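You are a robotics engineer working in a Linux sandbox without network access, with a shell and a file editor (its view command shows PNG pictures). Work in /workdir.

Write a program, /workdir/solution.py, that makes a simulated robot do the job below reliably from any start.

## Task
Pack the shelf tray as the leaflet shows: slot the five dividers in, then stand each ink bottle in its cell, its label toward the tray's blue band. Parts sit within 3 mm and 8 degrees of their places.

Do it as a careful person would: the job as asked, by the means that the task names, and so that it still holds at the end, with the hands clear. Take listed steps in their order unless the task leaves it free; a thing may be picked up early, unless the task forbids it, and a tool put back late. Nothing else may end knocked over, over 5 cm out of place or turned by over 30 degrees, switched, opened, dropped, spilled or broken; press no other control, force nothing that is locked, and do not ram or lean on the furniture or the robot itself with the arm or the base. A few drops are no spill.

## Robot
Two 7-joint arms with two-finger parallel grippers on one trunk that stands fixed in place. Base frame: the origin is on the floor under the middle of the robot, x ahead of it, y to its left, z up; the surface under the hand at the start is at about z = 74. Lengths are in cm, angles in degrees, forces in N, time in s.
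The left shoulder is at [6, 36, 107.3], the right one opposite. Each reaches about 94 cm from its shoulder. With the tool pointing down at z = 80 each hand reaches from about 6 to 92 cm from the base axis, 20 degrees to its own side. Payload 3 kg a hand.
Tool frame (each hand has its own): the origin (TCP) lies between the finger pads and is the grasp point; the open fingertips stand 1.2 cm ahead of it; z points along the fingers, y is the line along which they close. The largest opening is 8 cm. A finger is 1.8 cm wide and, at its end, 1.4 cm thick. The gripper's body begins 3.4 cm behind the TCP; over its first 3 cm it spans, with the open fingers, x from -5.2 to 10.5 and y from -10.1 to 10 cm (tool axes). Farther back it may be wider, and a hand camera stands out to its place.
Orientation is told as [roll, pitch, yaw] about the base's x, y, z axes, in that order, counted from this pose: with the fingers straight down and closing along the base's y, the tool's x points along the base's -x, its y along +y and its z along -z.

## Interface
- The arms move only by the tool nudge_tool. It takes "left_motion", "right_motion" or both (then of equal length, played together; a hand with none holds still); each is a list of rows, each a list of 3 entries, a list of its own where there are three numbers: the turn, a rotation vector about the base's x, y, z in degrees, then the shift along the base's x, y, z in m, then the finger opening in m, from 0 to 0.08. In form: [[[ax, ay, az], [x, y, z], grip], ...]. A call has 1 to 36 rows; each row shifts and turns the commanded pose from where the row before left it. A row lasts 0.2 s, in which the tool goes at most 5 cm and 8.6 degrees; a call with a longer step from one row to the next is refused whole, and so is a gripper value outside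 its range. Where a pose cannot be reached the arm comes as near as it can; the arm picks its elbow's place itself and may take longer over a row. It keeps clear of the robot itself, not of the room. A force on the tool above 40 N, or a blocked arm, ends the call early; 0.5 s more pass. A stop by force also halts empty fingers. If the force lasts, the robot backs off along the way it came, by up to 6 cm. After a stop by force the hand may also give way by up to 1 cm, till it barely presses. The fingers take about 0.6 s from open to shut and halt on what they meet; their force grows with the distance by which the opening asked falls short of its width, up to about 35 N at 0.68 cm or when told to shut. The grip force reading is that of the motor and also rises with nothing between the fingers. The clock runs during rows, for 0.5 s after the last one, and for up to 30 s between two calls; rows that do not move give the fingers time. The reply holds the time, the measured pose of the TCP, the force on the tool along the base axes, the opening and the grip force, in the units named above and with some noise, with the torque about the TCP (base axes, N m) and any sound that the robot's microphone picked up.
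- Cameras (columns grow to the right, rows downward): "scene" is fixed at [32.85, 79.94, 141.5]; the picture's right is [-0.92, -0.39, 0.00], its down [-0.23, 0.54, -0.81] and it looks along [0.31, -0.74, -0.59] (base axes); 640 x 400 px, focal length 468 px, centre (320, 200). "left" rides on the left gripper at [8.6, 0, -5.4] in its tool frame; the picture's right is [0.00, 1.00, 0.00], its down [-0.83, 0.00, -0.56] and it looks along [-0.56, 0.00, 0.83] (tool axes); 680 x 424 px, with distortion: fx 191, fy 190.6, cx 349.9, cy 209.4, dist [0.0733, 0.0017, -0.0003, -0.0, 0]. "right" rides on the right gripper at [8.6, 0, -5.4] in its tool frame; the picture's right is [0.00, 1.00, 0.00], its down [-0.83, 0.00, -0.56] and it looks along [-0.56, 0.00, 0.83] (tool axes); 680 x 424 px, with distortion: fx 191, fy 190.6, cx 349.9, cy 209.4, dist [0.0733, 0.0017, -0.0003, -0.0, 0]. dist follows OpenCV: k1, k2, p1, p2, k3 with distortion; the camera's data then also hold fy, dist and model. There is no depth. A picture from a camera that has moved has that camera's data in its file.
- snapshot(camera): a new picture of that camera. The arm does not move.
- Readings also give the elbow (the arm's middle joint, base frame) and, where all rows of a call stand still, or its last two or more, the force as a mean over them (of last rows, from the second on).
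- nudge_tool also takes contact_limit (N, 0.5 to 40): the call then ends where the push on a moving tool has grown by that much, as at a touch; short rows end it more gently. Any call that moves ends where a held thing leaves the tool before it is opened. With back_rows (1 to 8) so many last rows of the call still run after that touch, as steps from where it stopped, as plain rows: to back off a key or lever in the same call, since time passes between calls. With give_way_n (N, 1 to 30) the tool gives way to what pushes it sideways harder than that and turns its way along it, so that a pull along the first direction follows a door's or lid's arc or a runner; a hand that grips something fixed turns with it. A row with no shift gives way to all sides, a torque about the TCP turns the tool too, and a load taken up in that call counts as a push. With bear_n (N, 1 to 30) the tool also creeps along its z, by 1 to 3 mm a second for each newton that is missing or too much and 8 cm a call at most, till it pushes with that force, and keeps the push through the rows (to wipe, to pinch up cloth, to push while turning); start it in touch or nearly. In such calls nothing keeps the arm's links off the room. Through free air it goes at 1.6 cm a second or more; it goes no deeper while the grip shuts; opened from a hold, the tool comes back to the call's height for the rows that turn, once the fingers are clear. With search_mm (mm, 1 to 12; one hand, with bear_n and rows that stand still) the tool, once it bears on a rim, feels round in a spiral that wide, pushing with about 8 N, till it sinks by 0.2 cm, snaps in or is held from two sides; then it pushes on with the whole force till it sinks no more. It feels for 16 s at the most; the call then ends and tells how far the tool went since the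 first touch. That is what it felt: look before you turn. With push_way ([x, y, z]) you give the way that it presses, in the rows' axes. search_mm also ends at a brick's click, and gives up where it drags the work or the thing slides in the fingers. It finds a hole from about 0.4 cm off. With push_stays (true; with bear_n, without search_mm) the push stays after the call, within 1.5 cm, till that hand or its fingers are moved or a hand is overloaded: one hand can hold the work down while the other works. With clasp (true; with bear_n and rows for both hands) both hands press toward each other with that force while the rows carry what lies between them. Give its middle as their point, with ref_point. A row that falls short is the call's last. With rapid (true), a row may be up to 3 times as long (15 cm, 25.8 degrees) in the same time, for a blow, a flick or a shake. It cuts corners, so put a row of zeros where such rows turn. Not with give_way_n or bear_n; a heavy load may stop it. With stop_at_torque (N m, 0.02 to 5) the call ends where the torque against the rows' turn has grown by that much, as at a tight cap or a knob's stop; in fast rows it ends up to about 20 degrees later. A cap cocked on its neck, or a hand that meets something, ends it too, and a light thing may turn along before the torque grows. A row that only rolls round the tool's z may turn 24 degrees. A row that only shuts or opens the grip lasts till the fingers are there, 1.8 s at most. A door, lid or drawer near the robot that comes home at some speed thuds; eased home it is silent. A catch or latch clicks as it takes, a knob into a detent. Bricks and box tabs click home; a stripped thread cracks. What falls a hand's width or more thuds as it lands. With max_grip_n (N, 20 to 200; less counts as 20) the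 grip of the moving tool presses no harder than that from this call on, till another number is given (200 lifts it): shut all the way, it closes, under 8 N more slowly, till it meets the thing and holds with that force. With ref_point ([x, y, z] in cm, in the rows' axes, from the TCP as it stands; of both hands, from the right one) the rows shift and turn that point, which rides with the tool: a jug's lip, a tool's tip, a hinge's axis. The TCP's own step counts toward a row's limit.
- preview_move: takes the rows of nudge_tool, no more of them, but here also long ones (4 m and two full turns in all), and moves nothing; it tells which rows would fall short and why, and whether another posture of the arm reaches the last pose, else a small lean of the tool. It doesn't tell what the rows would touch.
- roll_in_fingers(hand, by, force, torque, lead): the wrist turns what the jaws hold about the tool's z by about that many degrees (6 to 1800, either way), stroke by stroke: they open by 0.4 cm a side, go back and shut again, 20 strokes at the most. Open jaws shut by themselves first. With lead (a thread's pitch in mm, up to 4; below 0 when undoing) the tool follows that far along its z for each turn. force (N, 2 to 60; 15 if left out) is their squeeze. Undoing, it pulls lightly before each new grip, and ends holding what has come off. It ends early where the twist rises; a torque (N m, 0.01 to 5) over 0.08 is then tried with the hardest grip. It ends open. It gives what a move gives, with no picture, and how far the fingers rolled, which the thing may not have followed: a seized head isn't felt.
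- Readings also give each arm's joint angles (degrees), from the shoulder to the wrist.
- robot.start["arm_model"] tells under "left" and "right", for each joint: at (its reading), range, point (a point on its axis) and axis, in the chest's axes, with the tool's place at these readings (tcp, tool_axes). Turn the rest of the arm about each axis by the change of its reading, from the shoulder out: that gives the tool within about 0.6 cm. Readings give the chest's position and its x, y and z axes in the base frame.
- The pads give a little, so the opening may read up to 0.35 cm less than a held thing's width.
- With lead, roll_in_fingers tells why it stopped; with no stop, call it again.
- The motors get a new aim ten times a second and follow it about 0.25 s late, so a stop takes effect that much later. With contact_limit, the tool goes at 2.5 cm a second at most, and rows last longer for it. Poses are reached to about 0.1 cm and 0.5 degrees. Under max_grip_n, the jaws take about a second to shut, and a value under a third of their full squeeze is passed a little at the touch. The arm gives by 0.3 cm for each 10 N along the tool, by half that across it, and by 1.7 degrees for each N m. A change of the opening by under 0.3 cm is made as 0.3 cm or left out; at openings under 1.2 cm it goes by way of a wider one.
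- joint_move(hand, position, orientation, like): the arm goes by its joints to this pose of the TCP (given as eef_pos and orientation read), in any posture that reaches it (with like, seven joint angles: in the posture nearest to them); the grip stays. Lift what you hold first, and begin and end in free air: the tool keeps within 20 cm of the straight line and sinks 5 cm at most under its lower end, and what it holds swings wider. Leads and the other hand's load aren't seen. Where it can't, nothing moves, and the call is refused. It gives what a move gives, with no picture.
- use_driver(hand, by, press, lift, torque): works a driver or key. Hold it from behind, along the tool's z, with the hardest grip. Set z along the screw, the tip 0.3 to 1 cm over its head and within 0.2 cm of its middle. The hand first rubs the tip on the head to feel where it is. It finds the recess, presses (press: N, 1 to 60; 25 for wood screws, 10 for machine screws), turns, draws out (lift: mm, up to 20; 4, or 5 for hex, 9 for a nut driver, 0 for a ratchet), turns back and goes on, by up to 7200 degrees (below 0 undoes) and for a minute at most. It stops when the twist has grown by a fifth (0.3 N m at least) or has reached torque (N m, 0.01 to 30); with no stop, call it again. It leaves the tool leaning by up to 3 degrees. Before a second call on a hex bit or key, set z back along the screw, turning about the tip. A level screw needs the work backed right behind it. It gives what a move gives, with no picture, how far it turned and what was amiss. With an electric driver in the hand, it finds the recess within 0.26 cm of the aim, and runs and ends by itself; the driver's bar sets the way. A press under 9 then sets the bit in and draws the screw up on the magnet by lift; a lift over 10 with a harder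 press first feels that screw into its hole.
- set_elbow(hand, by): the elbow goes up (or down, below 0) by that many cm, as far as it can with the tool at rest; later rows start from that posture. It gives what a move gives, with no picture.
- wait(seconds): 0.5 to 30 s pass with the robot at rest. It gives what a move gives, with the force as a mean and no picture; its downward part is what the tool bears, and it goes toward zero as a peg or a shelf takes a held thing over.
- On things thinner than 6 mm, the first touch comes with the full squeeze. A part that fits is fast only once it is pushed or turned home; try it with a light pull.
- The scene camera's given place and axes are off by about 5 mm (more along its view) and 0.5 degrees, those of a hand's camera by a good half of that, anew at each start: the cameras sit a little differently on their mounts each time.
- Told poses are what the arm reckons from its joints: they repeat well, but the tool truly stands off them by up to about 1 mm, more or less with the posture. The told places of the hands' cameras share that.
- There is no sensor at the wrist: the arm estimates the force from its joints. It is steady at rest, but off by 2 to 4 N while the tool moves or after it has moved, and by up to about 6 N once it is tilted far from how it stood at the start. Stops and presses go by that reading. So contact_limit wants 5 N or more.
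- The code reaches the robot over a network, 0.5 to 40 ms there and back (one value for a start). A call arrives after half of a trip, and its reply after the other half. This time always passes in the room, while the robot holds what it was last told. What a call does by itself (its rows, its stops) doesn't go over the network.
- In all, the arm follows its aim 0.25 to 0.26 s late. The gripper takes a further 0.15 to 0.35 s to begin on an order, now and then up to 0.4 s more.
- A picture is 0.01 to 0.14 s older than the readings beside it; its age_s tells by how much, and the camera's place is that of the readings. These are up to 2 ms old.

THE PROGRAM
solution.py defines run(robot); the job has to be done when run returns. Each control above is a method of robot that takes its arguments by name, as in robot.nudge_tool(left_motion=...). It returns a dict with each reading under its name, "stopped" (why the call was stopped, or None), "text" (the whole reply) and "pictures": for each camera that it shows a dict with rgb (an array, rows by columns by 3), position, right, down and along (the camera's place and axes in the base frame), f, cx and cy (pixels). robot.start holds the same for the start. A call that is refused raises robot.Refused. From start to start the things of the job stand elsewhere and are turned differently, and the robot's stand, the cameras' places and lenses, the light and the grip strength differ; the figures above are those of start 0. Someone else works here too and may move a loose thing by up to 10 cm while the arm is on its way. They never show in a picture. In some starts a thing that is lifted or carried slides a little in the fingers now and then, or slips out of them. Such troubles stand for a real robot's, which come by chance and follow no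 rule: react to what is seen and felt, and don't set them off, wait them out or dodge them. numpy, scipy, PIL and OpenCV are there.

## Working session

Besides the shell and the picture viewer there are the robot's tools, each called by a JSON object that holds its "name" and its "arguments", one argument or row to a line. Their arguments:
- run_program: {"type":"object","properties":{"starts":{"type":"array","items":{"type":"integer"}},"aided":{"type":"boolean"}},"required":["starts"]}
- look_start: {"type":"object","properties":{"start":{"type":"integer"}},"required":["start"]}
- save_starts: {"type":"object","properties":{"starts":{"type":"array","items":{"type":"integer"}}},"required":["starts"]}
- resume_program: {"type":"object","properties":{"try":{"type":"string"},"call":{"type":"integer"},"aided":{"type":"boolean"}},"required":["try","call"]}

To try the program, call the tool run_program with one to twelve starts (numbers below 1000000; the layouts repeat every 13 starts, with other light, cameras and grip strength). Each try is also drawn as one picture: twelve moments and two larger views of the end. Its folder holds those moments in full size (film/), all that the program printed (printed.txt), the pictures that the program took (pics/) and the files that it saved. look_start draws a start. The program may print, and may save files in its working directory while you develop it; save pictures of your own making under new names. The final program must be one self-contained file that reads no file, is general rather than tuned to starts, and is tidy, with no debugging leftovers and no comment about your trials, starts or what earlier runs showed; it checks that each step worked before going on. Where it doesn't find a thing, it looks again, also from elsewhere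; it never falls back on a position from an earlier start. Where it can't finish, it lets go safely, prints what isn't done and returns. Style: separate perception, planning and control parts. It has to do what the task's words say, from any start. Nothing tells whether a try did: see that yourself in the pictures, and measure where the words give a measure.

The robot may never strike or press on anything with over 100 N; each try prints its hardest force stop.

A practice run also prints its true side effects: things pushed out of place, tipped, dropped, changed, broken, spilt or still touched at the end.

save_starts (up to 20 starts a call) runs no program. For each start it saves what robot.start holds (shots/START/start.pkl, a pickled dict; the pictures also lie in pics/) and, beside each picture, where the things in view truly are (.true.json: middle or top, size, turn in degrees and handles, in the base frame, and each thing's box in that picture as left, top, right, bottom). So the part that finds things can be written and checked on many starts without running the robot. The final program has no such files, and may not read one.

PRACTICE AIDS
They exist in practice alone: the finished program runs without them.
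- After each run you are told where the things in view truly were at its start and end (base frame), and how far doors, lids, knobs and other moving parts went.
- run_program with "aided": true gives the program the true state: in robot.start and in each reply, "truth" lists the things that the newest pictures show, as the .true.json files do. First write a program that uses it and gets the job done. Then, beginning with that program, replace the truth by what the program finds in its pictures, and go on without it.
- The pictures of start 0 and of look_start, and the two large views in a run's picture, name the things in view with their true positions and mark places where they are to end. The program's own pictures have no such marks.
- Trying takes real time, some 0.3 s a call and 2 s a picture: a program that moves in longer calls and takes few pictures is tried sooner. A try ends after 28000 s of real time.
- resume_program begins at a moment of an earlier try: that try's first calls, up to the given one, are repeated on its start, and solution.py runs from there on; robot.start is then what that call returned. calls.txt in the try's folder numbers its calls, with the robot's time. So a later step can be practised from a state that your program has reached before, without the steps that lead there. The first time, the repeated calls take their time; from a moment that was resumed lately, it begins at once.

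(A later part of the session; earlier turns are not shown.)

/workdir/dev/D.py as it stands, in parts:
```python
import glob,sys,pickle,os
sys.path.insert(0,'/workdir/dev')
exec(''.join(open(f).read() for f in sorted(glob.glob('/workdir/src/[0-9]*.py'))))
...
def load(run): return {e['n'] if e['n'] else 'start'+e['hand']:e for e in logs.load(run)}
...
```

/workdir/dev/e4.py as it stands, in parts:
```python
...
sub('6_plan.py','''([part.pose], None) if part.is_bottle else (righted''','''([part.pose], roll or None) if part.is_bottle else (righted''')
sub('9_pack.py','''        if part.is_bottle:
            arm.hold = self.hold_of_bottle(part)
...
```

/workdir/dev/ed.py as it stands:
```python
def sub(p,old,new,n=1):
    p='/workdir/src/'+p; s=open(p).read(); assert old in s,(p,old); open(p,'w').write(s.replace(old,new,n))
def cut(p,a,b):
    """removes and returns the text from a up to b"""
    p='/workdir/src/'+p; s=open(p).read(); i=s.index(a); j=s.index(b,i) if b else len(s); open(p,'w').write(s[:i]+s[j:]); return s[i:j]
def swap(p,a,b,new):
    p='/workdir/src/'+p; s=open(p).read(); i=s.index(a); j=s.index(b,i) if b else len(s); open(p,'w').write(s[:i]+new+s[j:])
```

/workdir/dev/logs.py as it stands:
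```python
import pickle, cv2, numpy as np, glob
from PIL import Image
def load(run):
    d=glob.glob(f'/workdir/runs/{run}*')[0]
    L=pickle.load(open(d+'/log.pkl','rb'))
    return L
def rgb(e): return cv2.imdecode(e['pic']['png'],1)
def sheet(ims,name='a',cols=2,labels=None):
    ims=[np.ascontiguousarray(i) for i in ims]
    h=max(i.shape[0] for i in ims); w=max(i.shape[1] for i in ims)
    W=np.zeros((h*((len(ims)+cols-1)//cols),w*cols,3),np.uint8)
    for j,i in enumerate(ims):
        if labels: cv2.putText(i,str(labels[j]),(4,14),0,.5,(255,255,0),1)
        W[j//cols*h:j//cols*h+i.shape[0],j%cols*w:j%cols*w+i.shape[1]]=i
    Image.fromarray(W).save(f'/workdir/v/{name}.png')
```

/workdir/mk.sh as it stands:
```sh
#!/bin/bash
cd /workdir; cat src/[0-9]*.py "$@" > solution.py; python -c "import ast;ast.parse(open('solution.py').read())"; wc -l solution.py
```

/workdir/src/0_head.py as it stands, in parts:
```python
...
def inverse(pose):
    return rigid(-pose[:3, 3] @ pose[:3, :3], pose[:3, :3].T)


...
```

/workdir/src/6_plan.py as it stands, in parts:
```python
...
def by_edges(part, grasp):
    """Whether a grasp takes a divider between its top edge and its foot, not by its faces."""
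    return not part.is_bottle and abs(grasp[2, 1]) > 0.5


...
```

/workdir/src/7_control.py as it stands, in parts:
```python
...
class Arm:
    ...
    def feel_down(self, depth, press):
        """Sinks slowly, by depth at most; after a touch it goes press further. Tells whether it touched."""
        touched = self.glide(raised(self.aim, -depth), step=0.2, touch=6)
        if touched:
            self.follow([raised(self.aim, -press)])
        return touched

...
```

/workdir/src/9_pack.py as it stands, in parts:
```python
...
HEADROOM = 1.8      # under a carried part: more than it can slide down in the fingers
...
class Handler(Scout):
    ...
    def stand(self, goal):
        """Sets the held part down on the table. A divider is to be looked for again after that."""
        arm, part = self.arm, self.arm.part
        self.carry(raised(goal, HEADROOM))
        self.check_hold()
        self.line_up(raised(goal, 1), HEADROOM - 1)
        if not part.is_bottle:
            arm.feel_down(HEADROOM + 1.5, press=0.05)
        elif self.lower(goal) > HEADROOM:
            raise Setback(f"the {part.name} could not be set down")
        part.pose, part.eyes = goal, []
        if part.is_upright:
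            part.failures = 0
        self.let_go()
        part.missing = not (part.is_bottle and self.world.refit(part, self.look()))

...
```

```bash
cd /workdir && sed -n 90,190p runs/025_start192/printed.txt | grep -v snap | cut -c1-200; python - <<'EOF'
import sys; sys.path.insert(0,'/workdir/dev')
from D import *
L=load('025_start192')
for n in (145,146,147,148,150,151,152):
    e=L[n]; print(n,e['tag'], e.get('rep',{}).get('text','')[:600].replace('\n',' | ') if n==151 else '')
    s=e['state']; 
    if s['hold'] is not None: print(s['hold'])
EOF
```

```text
  90  165.2 nudge l take>hover_over>fly n9 p[70.29, 34.04, 86.37] o[0.2, 0.0, -7.8] F[-1.0, 0.7, -1.7] g3.02 j[20, 33, -19] 
  92  166.7 nudge l take n4 p[70.3, 34.06, 80.75] o[0.2, 0.0, -7.8] F[-0.7, -0.2, 0.1] g3.02 j[18, 39, -17] 
  93  168.7 nudge l take n7 p[70.3, 34.08, 78.42] o[0.2, 0.0, -7.8] F[-0.7, -0.6, -0.5] g3.02 j[17, 42, -16] 
  94  169.8 nudge l take n1 p[70.31, 34.12, 78.43] o[-0.1, 0.1, -7.5] F[-0.7, -0.8, -1.7] g0.23 j[17, 42, -16] 
  96  171.2 nudge l pack>carry n19 p[70.12, 34.12, 81.94] o[-0.1, 0.1, -7.5] F[-0.5, -1.0, -2.0] g0.0 j[18, 38, -17] stopped in row 5 (left hand): the held thing left the tool; the comman
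Setback: the short divider slipped out of the fingers.
  97  172.4 nudge l empty_hand>let_go n1 p[70.14, 34.11, 81.98] o[-0.1, 0.1, -7.5] F[-0.7, -0.8, -2.2] g2.0 j[18, 38, -17] 
  98  173.9 nudge l empty_hand>let_go n5 p[70.14, 34.13, 89.94] o[0.0, 0.1, -7.5] F[-0.9, -0.7, -3.6] g2.0 j[19, 29, -19] 
 101  177.4 nudge l locate>search_round>fly n3 p[68.5, 33.81, 89.26] o[-0.1, 0.1, 0.0] F[-2.3, 1.0, -0.6] g2.0 j[21, 28, -20] 
 103  182.9 nudge l locate>search_round>fly n23 p[75.93, 35.09, 89.3] o[-0.2, -0.1, -160.2] F[-3.0, -0.3, 0.0] g2.0 j[-8, 38, 10] 
 105  186.4 nudge l locate>search_round>fly n13 p[71.61, 37.53, 89.28] o[0.2, 0.0, -80.1] F[-0.6, 0.2, -0.6] g2.0 j[3, 31, -5] 
 107  191.9 nudge l locate>search_round>fly n23 p[71.66, 30.14, 89.25] o[0.0, 0.0, 80.2] F[-1.6, 1.1, -0.9] g2.0 j[35, 36, -34] 
 108  192.9 set_e l locate>search_round>fly n0 p[71.67, 30.15, 89.27] o[0.0, 0.0, 80.2] F[-0.9, 1.1, -1.2] g2.0 j[30, 35, -28] 
 110  198.8 nudge l take>hover_over>fly n13 p[69.56, 28.61, 86.43] o[0.2, 0.0, -7.7] F[-1.2, 0.3, -1.4] g3.0 j[17, 32, -11] 
 112  200.4 nudge l take n4 p[69.52, 28.65, 80.86] o[0.2, 0.0, -7.6] F[-0.7, -0.7, -0.7] g3.0 j[16, 38, -10] 
 113  202.3 nudge l take n7 p[69.56, 28.64, 78.42] o[0.2, 0.0, -7.6] F[-1.1, 0.2, 0.4] g3.0 j[15, 41, -9] 
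 114  203.4 nudge l take n1 p[69.56, 28.64, 78.42] o[0.2, 0.0, -7.6] F[-1.2, 0.3, 0.3] g0.23 j[15, 41, -9] 
 116  207.2 nudge l pack>carry n15 p[52.73, 11.2, 83.38] o[-0.2, 0.3, -19.4] F[-0.7, 1.1, -1.2] g0.23 j[32, 20, -4] 
 118  208.5 nudge l pack>line_up n3 p[52.83, 11.17, 83.37] o[-0.3, -0.2, -19.4] F[-1.4, 0.8, -1.7] g0.23 j[32, 20, -4] 
 119  211.7 nudge l pack>lower n13 p[52.81, 11.18, 78.04] o[-0.3, -0.2, -19.3] F[-1.7, -1.2, 0.8] g0.23 j[34, 28, -5] 
 120  212.8 nudge l pack>let_go n1 p[52.8, 11.17, 78.04] o[0.2, -0.3, -19.3] F[-1.6, -1.0, 0.3] g2.02 j[34, 28, -5] 
 121  214.5 nudge l pack>let_go n6 p[53.91, 14.47, 86.06] o[0.2, -0.3, -19.3] F[-1.7, -0.6, -1.0] g2.02 j[32, 16, -8] 
 123  217.2 nudge l take>hover_over>fly n9 p[74.64, 33.55, 86.34] o[-0.1, 0.3, -8.2] F[-1.8, -1.1, -1.6] g3.02 j[12, 39, -11] 
 125  218.7 nudge l take n4 p[74.63, 33.55, 80.76] o[0.0, 0.2, -8.2] F[-0.7, -0.7, -0.1] g3.02 j[11, 45, -10] 
 126  220.6 nudge l take n7 p[74.63, 33.49, 78.38] o[0.0, 0.2, -8.2] F[-0.5, 0.4, 1.2] g3.02 j[10, 47, -10] 
 127  221.8 nudge l take n1 p[74.62, 33.5, 78.38] o[0.0, 0.2, -7.7] F[-1.0, 0.2, 1.4] g0.23 j[11, 47, -10] 
 129  224.6 nudge l pack>carry n16 p[63.75, 20.84, 82.9] o[0.3, -0.4, -17.0] F[-0.8, 0.1, -2.6] g0.0 j[24, 30, -9] stopped in row 12 (left hand): the held thing left the tool; the comma
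Setback: the short divider slipped out of the fingers.
 130  225.6 nudge l empty_hand>let_go n1 p[63.74, 20.86, 82.88] o[0.3, -0.4, -16.9] F[-0.8, 0.4, -2.3] g2.0 j[24, 30, -9] 
 131  227.1 nudge l empty_hand>let_go n5 p[63.71, 20.88, 90.88] o[0.3, -0.4, -16.9] F[-1.5, 0.1, -0.7] g2.0 j[25, 20, -10] 
 134  231.1 nudge l locate>search_round>fly n5 p[62.74, 21.17, 90.09] o[0.1, -19.8, -19.9] F[0.1, -2.0, -0.4] g2.0 j[21, 16, -5] 
 136  236.8 nudge l locate>search_round>fly n23 p[65.42, 21.49, 89.3] o[-0.2, 0.0, 179.9] F[-2.6, -1.2, 0.7] g2.0 j[-7, 26, 22] 
 138  244.9 nudge l locate>search_round>fly n36 p[60.91, 17.62, 89.26] o[0.0, 0.0, 80.0] F[-0.6, 1.1, -0.2] g2.0 j[41, 21, -23] 
 140  250.9 nudge l locate>search_round>fly n25 p[62.21, 24.99, 89.3] o[0.1, 0.1, -100.2] F[0.2, -1.1, -1.4] g2.0 j[6, 19, 5] 
 142  269.8 nudge l pick_up_divider>take>hover_over>fly n16 p[61.53, 23.34, 83.42] o[-0.1, 0.1, -16.2] F[-2.4, 0.2, -0.3] g4.6 j[19, 25, -6] 
 144  271.3 nudge l pick_up_divider>take n4 p[61.55, 23.39, 77.82] o[-0.1, 0.1, -16.2] F[-1.2, -0.2, -0.4] g4.6 j[18, 33, -5] 
 145  275.0 nudge l pick_up_divider>take n18 p[61.45, 23.38, 75.28] o[-0.1, 0.1, -16.2] F[-2.1, 0.5, 1.2] g4.6 j[18, 36, -4] stopped in row 16 (left hand): the force on the tool changed by as muc
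 146  275.7 nudge l pick_up_divider>take n1 p[61.45, 23.38, 75.27] o[0.0, 0.0, -16.2] F[-3.2, 0.6, 3.2] g4.6 j[18, 36, -4] 
 147  277.4 nudge l pick_up_divider>take n1 p[61.47, 23.37, 75.27] o[0.0, -0.1, -16.2] F[-2.8, 0.9, 3.7] g3.48 j[18, 36, -4] 
 148  280.8 nudge l pick_up_divider>stand>carry n12 p[54.38, 31.52, 77.17] o[0.0, -0.1, -45.0] F[-1.9, -1.3, 0.2] g3.48 j[4, 25, 1] 
 150  282.1 nudge l pick_up_divider>stand>line_up n3 p[54.38, 31.53, 77.17] o[0.0, -0.1, -45.2] F[-1.9, -1.1, -0.2] g3.48 j[4, 25, 1] 
 151  284.9 nudge l pick_up_divider>stand n19 p[54.39, 31.5, 75.27] o[0.0, -0.1, -45.2] F[-0.9, 0.5, 0.0] g3.48 j[4, 28, 1] stopped in row 12 (left hand): the force on the tool passed its limit 
 152  285.7 nudge l pick_up_divider>stand n1 p[54.39, 31.5, 75.26] o[0.0, -0.1, -45.2] F[-1.2, 0.1, 0.5] g3.48 j[4, 28, 1] 
 153  286.8 nudge l pick_up_divider>stand>let_go n1 p[54.4, 31.5, 75.26] o[0.0, -0.1, -45.2] F[-0.9, 0.3, 0.1] g4.58 j[4, 28, 1] 
 154  288.4 nudge l pick_up_divider>stand>let_go n5 p[54.39, 31.54, 83.19] o[0.0, -0.1, -45.2] F[-2.8, -1.1, -2.2] g4.58 j[4, 16, 1] 
 155  290.4 nudge l locate>search_round>fly n7 p[53.19, 32.44, 89.34] o[0.1, 0.1, -40.0] F[-0.6, -1.9, -1.1] g4.58 j[4, 5, 1] 
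 157  295.6 nudge l locate>search_round>fly n21 p[59.73, 30.0, 89.31] o[-0.1, 0.0, 180.0] F[-3.4, 0.5, -1.6] g4.58 j[-13, 15, 19] 
 159  303.1 nudge l locate>search_round>fly n33 p[54.26, 26.87, 89.37] o[0.0, 0.1, 59.8] F[-1.5, 0.8, -1.5] g4.58 j[23, 8, -12] 
 161  309.0 nudge l locate>search_round>fly n25 p[57.89, 33.31, 89.31] o[-0.1, 0.1, -119.9] F[-1.8, -1.5, -1.4] g4.58 j[-3, 11, 6] 
 163  327.2 nudge l pick_up_divider>take>hover_over>fly n15 p[53.28, 32.68, 83.49] o[-0.3, 0.6, -45.5] F[-1.5, -0.1, -0.2] g4.58 j[6, 14, -2] 
 165  328.7 nudge l pick_up_divider>take n4 p[53.35, 32.71, 77.93] o[0.3, 0.3, -45.4] F[-0.8, 0.8, -1.5] g4.58 j[6, 23, -2] 
 166  332.5 nudge l pick_up_divider>take n18 p[53.3, 32.75, 75.29] o[0.2, 0.3, -45.5] F[-0.8, -0.3, -0.4] g4.58 j[5, 28, -1] stopped in row 16 (left hand): the force on the tool changed by as muc
 167  333.3 nudge l pick_up_divider>take n1 p[53.31, 32.74, 75.28] o[0.2, 0.3, -45.5] F[-1.3, -0.2, 2.0] g4.58 j[5, 28, -1] 
 168  334.9 nudge l pick_up_divider>take n1 p[53.33, 32.7, 75.3] o[0.0, 0.2, -45.4] F[-1.7, 0.3, 2.4] g3.5 j[5, 28, -1] 
 169  340.0 nudge l pick_up_divider>hand_over>carry n20 p[51.8, 1.34, 85.64] o[-30.0, -30.1, -29.8] F[-2.7, 1.2, -0.7] g3.5 j[-26, 43, 62] 
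 170  342.7 nudge r pick_up_divider>hand_over>fly n10 p[56.35, -31.66, 92.62] o[50.4, -12.6, -3.6] F[-0.7, -0.9, 1.7] g4.0 j[-10, 9, 1] 
 171  346.0 nudge r pick_up_divider>hand_over n14 p[56.41, -7.65, 92.58] o[50.3, -12.6, -3.6] F[-1.7, 0.2, 1.0] g4.0 j[7, 14, 17] 
 172  348.8 nudge r pick_up_divider>hand_over n11 p[57.14, -4.27, 89.81] o[50.3, -12.6, -3.6] F[-0.1, -0.1, 1.8] g4.0 j[10, 20, 18] 
 173  349.9 nudge r pick_up_divider>hand_over n1 p[57.18, -4.29, 89.82] o[50.4, -12.6, -3.6] F[-0.3, 0.1, 1.8] g0.25 j[10, 21, 18] 
 174  351.0 nudge l pick_up_divider>hand_over n1 p[51.79, 1.34, 85.65] o[-30.0, -30.1, -29.8] F[-1.9, 0.9, 0.3] g4.8 j[-26, 43, 63] 
 175  355.6 nudge l pick_up_divider>hand_over n20 p[51.21, 28.28, 89.03] o[-30.0, -30.1, -29.8] F[-2.2, -1.3, 2.2] g4.8 j[-82, 31, 80] 
 176  357.7 nudge l pick_up_divider>hand_over>use>fly n8 p[51.23, 28.39, 105.9] o[-30.2, -30.0, -29.9] F[-0.8, 0.3, -3.0] g4.8 j[-122, 32, 122] 
 177  362.6 joint l pick_up_divider>hand_over>use>fly n0 p[60.02, 22.02, 105.99] o[0.0, 0.3, -0.1] F[-0.9, 0.9, 0.0] g4.8 j[12, 2, 3] 
 178  365.4 nudge l pick_up_divider>hand_over>use>fly n10 p[59.95, 54.99, 101.05] o[0.0, -0.3, 0.3] F[0.5, -2.6, -2.6] g4.8 j[-7, 8, -12] 
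 179  370.8 nudge r pick_up_divider>set_aside>stand>carry n23 p[43.96, 18.7, 79.4] o[0.0, 30.0, 89.8] F[-1.9, 0.5, -1.0] g0.25 j[58, 59, 2] 
 181  372.2 nudge r pick_up_divider>set_aside>stand>line_up n3 p[43.97, 18.71, 79.39] o[0.0, 30.1, 89.8] F[-1.9, 0.2, -1.1] g0.25 j[58, 59, 2] 
 182  375.3 nudge r pick_up_divider>set_aside>stand n19 p[43.97, 18.78, 77.55] o[0.0, 30.5, 89.8] F[-1.7, -0.5, -0.1] g0.25 j[58, 62, 2] stopped in row 13 (right hand): the force on the tool changed b
 183  376.0 nudge r pick_up_divider>set_aside>stand n1 p[44.01, 18.74, 77.57] o[-0.3, 30.4, 89.6] F[-1.6, 0.6, 1.8] g0.25 j[58, 61, 2] 
 184  377.0 nudge r pick_up_divider>set_aside>stand>let_go n1 p[44.0, 18.73, 77.53] o[0.0, 30.0, 90.2] F[-0.6, 0.7, -1.2] g1.95 j[58, 61, 2] 
 185  378.5 nudge r pick_up_divider>set_aside>stand>let_go n5 p[43.99, 18.76, 85.51] o[0.0, 29.9, 90.2] F[-0.9, -0.1, -0.7] g1.95 j[58, 53, 3] 
 186  381.2 nudge r locate>search_round>fly n10 p[44.71, 10.28, 89.3] o[-0.1, -0.3, 100.0] F[-0.6, -0.3, 0.7] g1.95 j[39, 23, 11] 
 188  386.4 nudge r locate>search_round>fly n21 p[41.05, 16.46, 89.25] o[0.0, -0.3, -39.9] F[0.0, -0.5, 0.2] g1.95 j[68, 28, -13] 
 190  394.0 nudge r locate>search_round>fly n33 p[47.65, 15.23, 89.24] o[-0.1, -0.2, -160.1] F[-1.6, -0.5, -0.6] g1.95 j[24, 36, 31] 
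145 pick_up_divider>take 
146 pick_up_divider>take 
147 pick_up_divider>take 
148 pick_up_divider>stand>carry 
[[ 1.    0.   -0.   -2.24]
 [-0.   -0.   -1.    1.9 ]
 [-0.    1.    0.    1.25]
 [ 0.    0.    0.    1.  ]]
150 pick_up_divider>stand>line_up 
[[ 1.    0.   -0.   -2.24]
 [-0.   -0.   -1.    1.9 ]
 [-0.    1.    0.    1.25]
 [ 0.    0.    0.    1.  ]]
151 pick_up_divider>stand clock: 284.9 | left_eef_pos: [54.39, 31.5, 75.27] | left_orientation: [0.0, -0.1, -45.2] | left_wrist_force: [-0.9, 0.5, 0.0] | left_torque: [0.13, -0.16, 0.16] | left_opening: 3.48 | left_finger_force: 35.7 | left_joint angles: [4.5, 28.5, 0.6, 137.3, -0.9, 14.2, -39.2] | left_elbow: [28.19, 34.21, 131.11] | right_eef_pos: [60.06, -54.95, 100.97] | right_orientation: [0.0, 0.0, 0.1] | right_wrist_force: [0.5, -0.9, 0.5] | right_torque: [0.05, -0.04, 0.11] | right_opening: 8.0 | right_finger_force: 0.1 | right_joint angles: [-8.4, 8.0, -11.3, 118.0, 1.9, 54.1, -20.7] | right_elbow: [18.11, -39.41, 137.5] | left joints allow a 
[[ 1.    0.   -0.   -2.24]
 [-0.   -0.   -1.    1.9 ]
 [-0.    1.    0.    1.25]
 [ 0.    0.    0.    1.  ]]
152 pick_up_divider>stand 
[[ 1.    0.   -0.   -2.24]
 [-0.   -0.   -1.    1.9 ]
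 [-0.    1.    0.    1.25]
 [ 0.    0.    0.    1.  ]]
```

View /workdir/runs/025_start192/film.png

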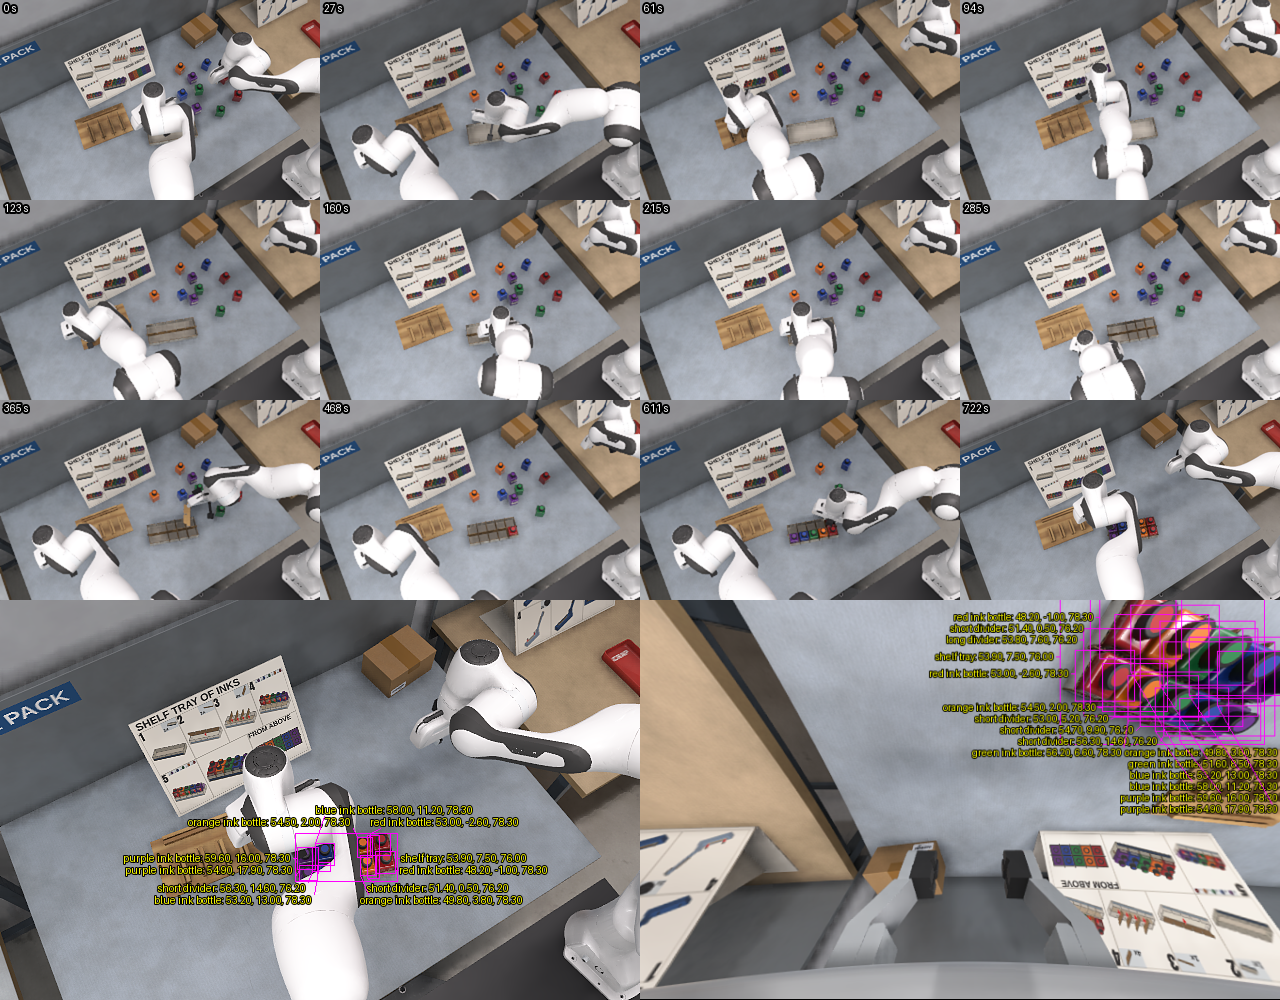

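```bash
cd /workdir && python - <<'EOF'
import sys; sys.path.insert(0,'dev')
from ed import *
sub('9_pack.py','''        if not part.is_bottle:
            arm.feel_down(HEADROOM + 1.5, press=0.05)
''','''        if by_edges(part, inverse(arm.hold.pose)):
            arm.feel_down(HEADROOM - 0.2, press=0.0)
        elif not part.is_bottle:
            arm.feel_down(HEADROOM + 1.5, press=0.05)
''')
EOF
./mk.sh dev/tail.py
```

```text
2795 solution.py
```

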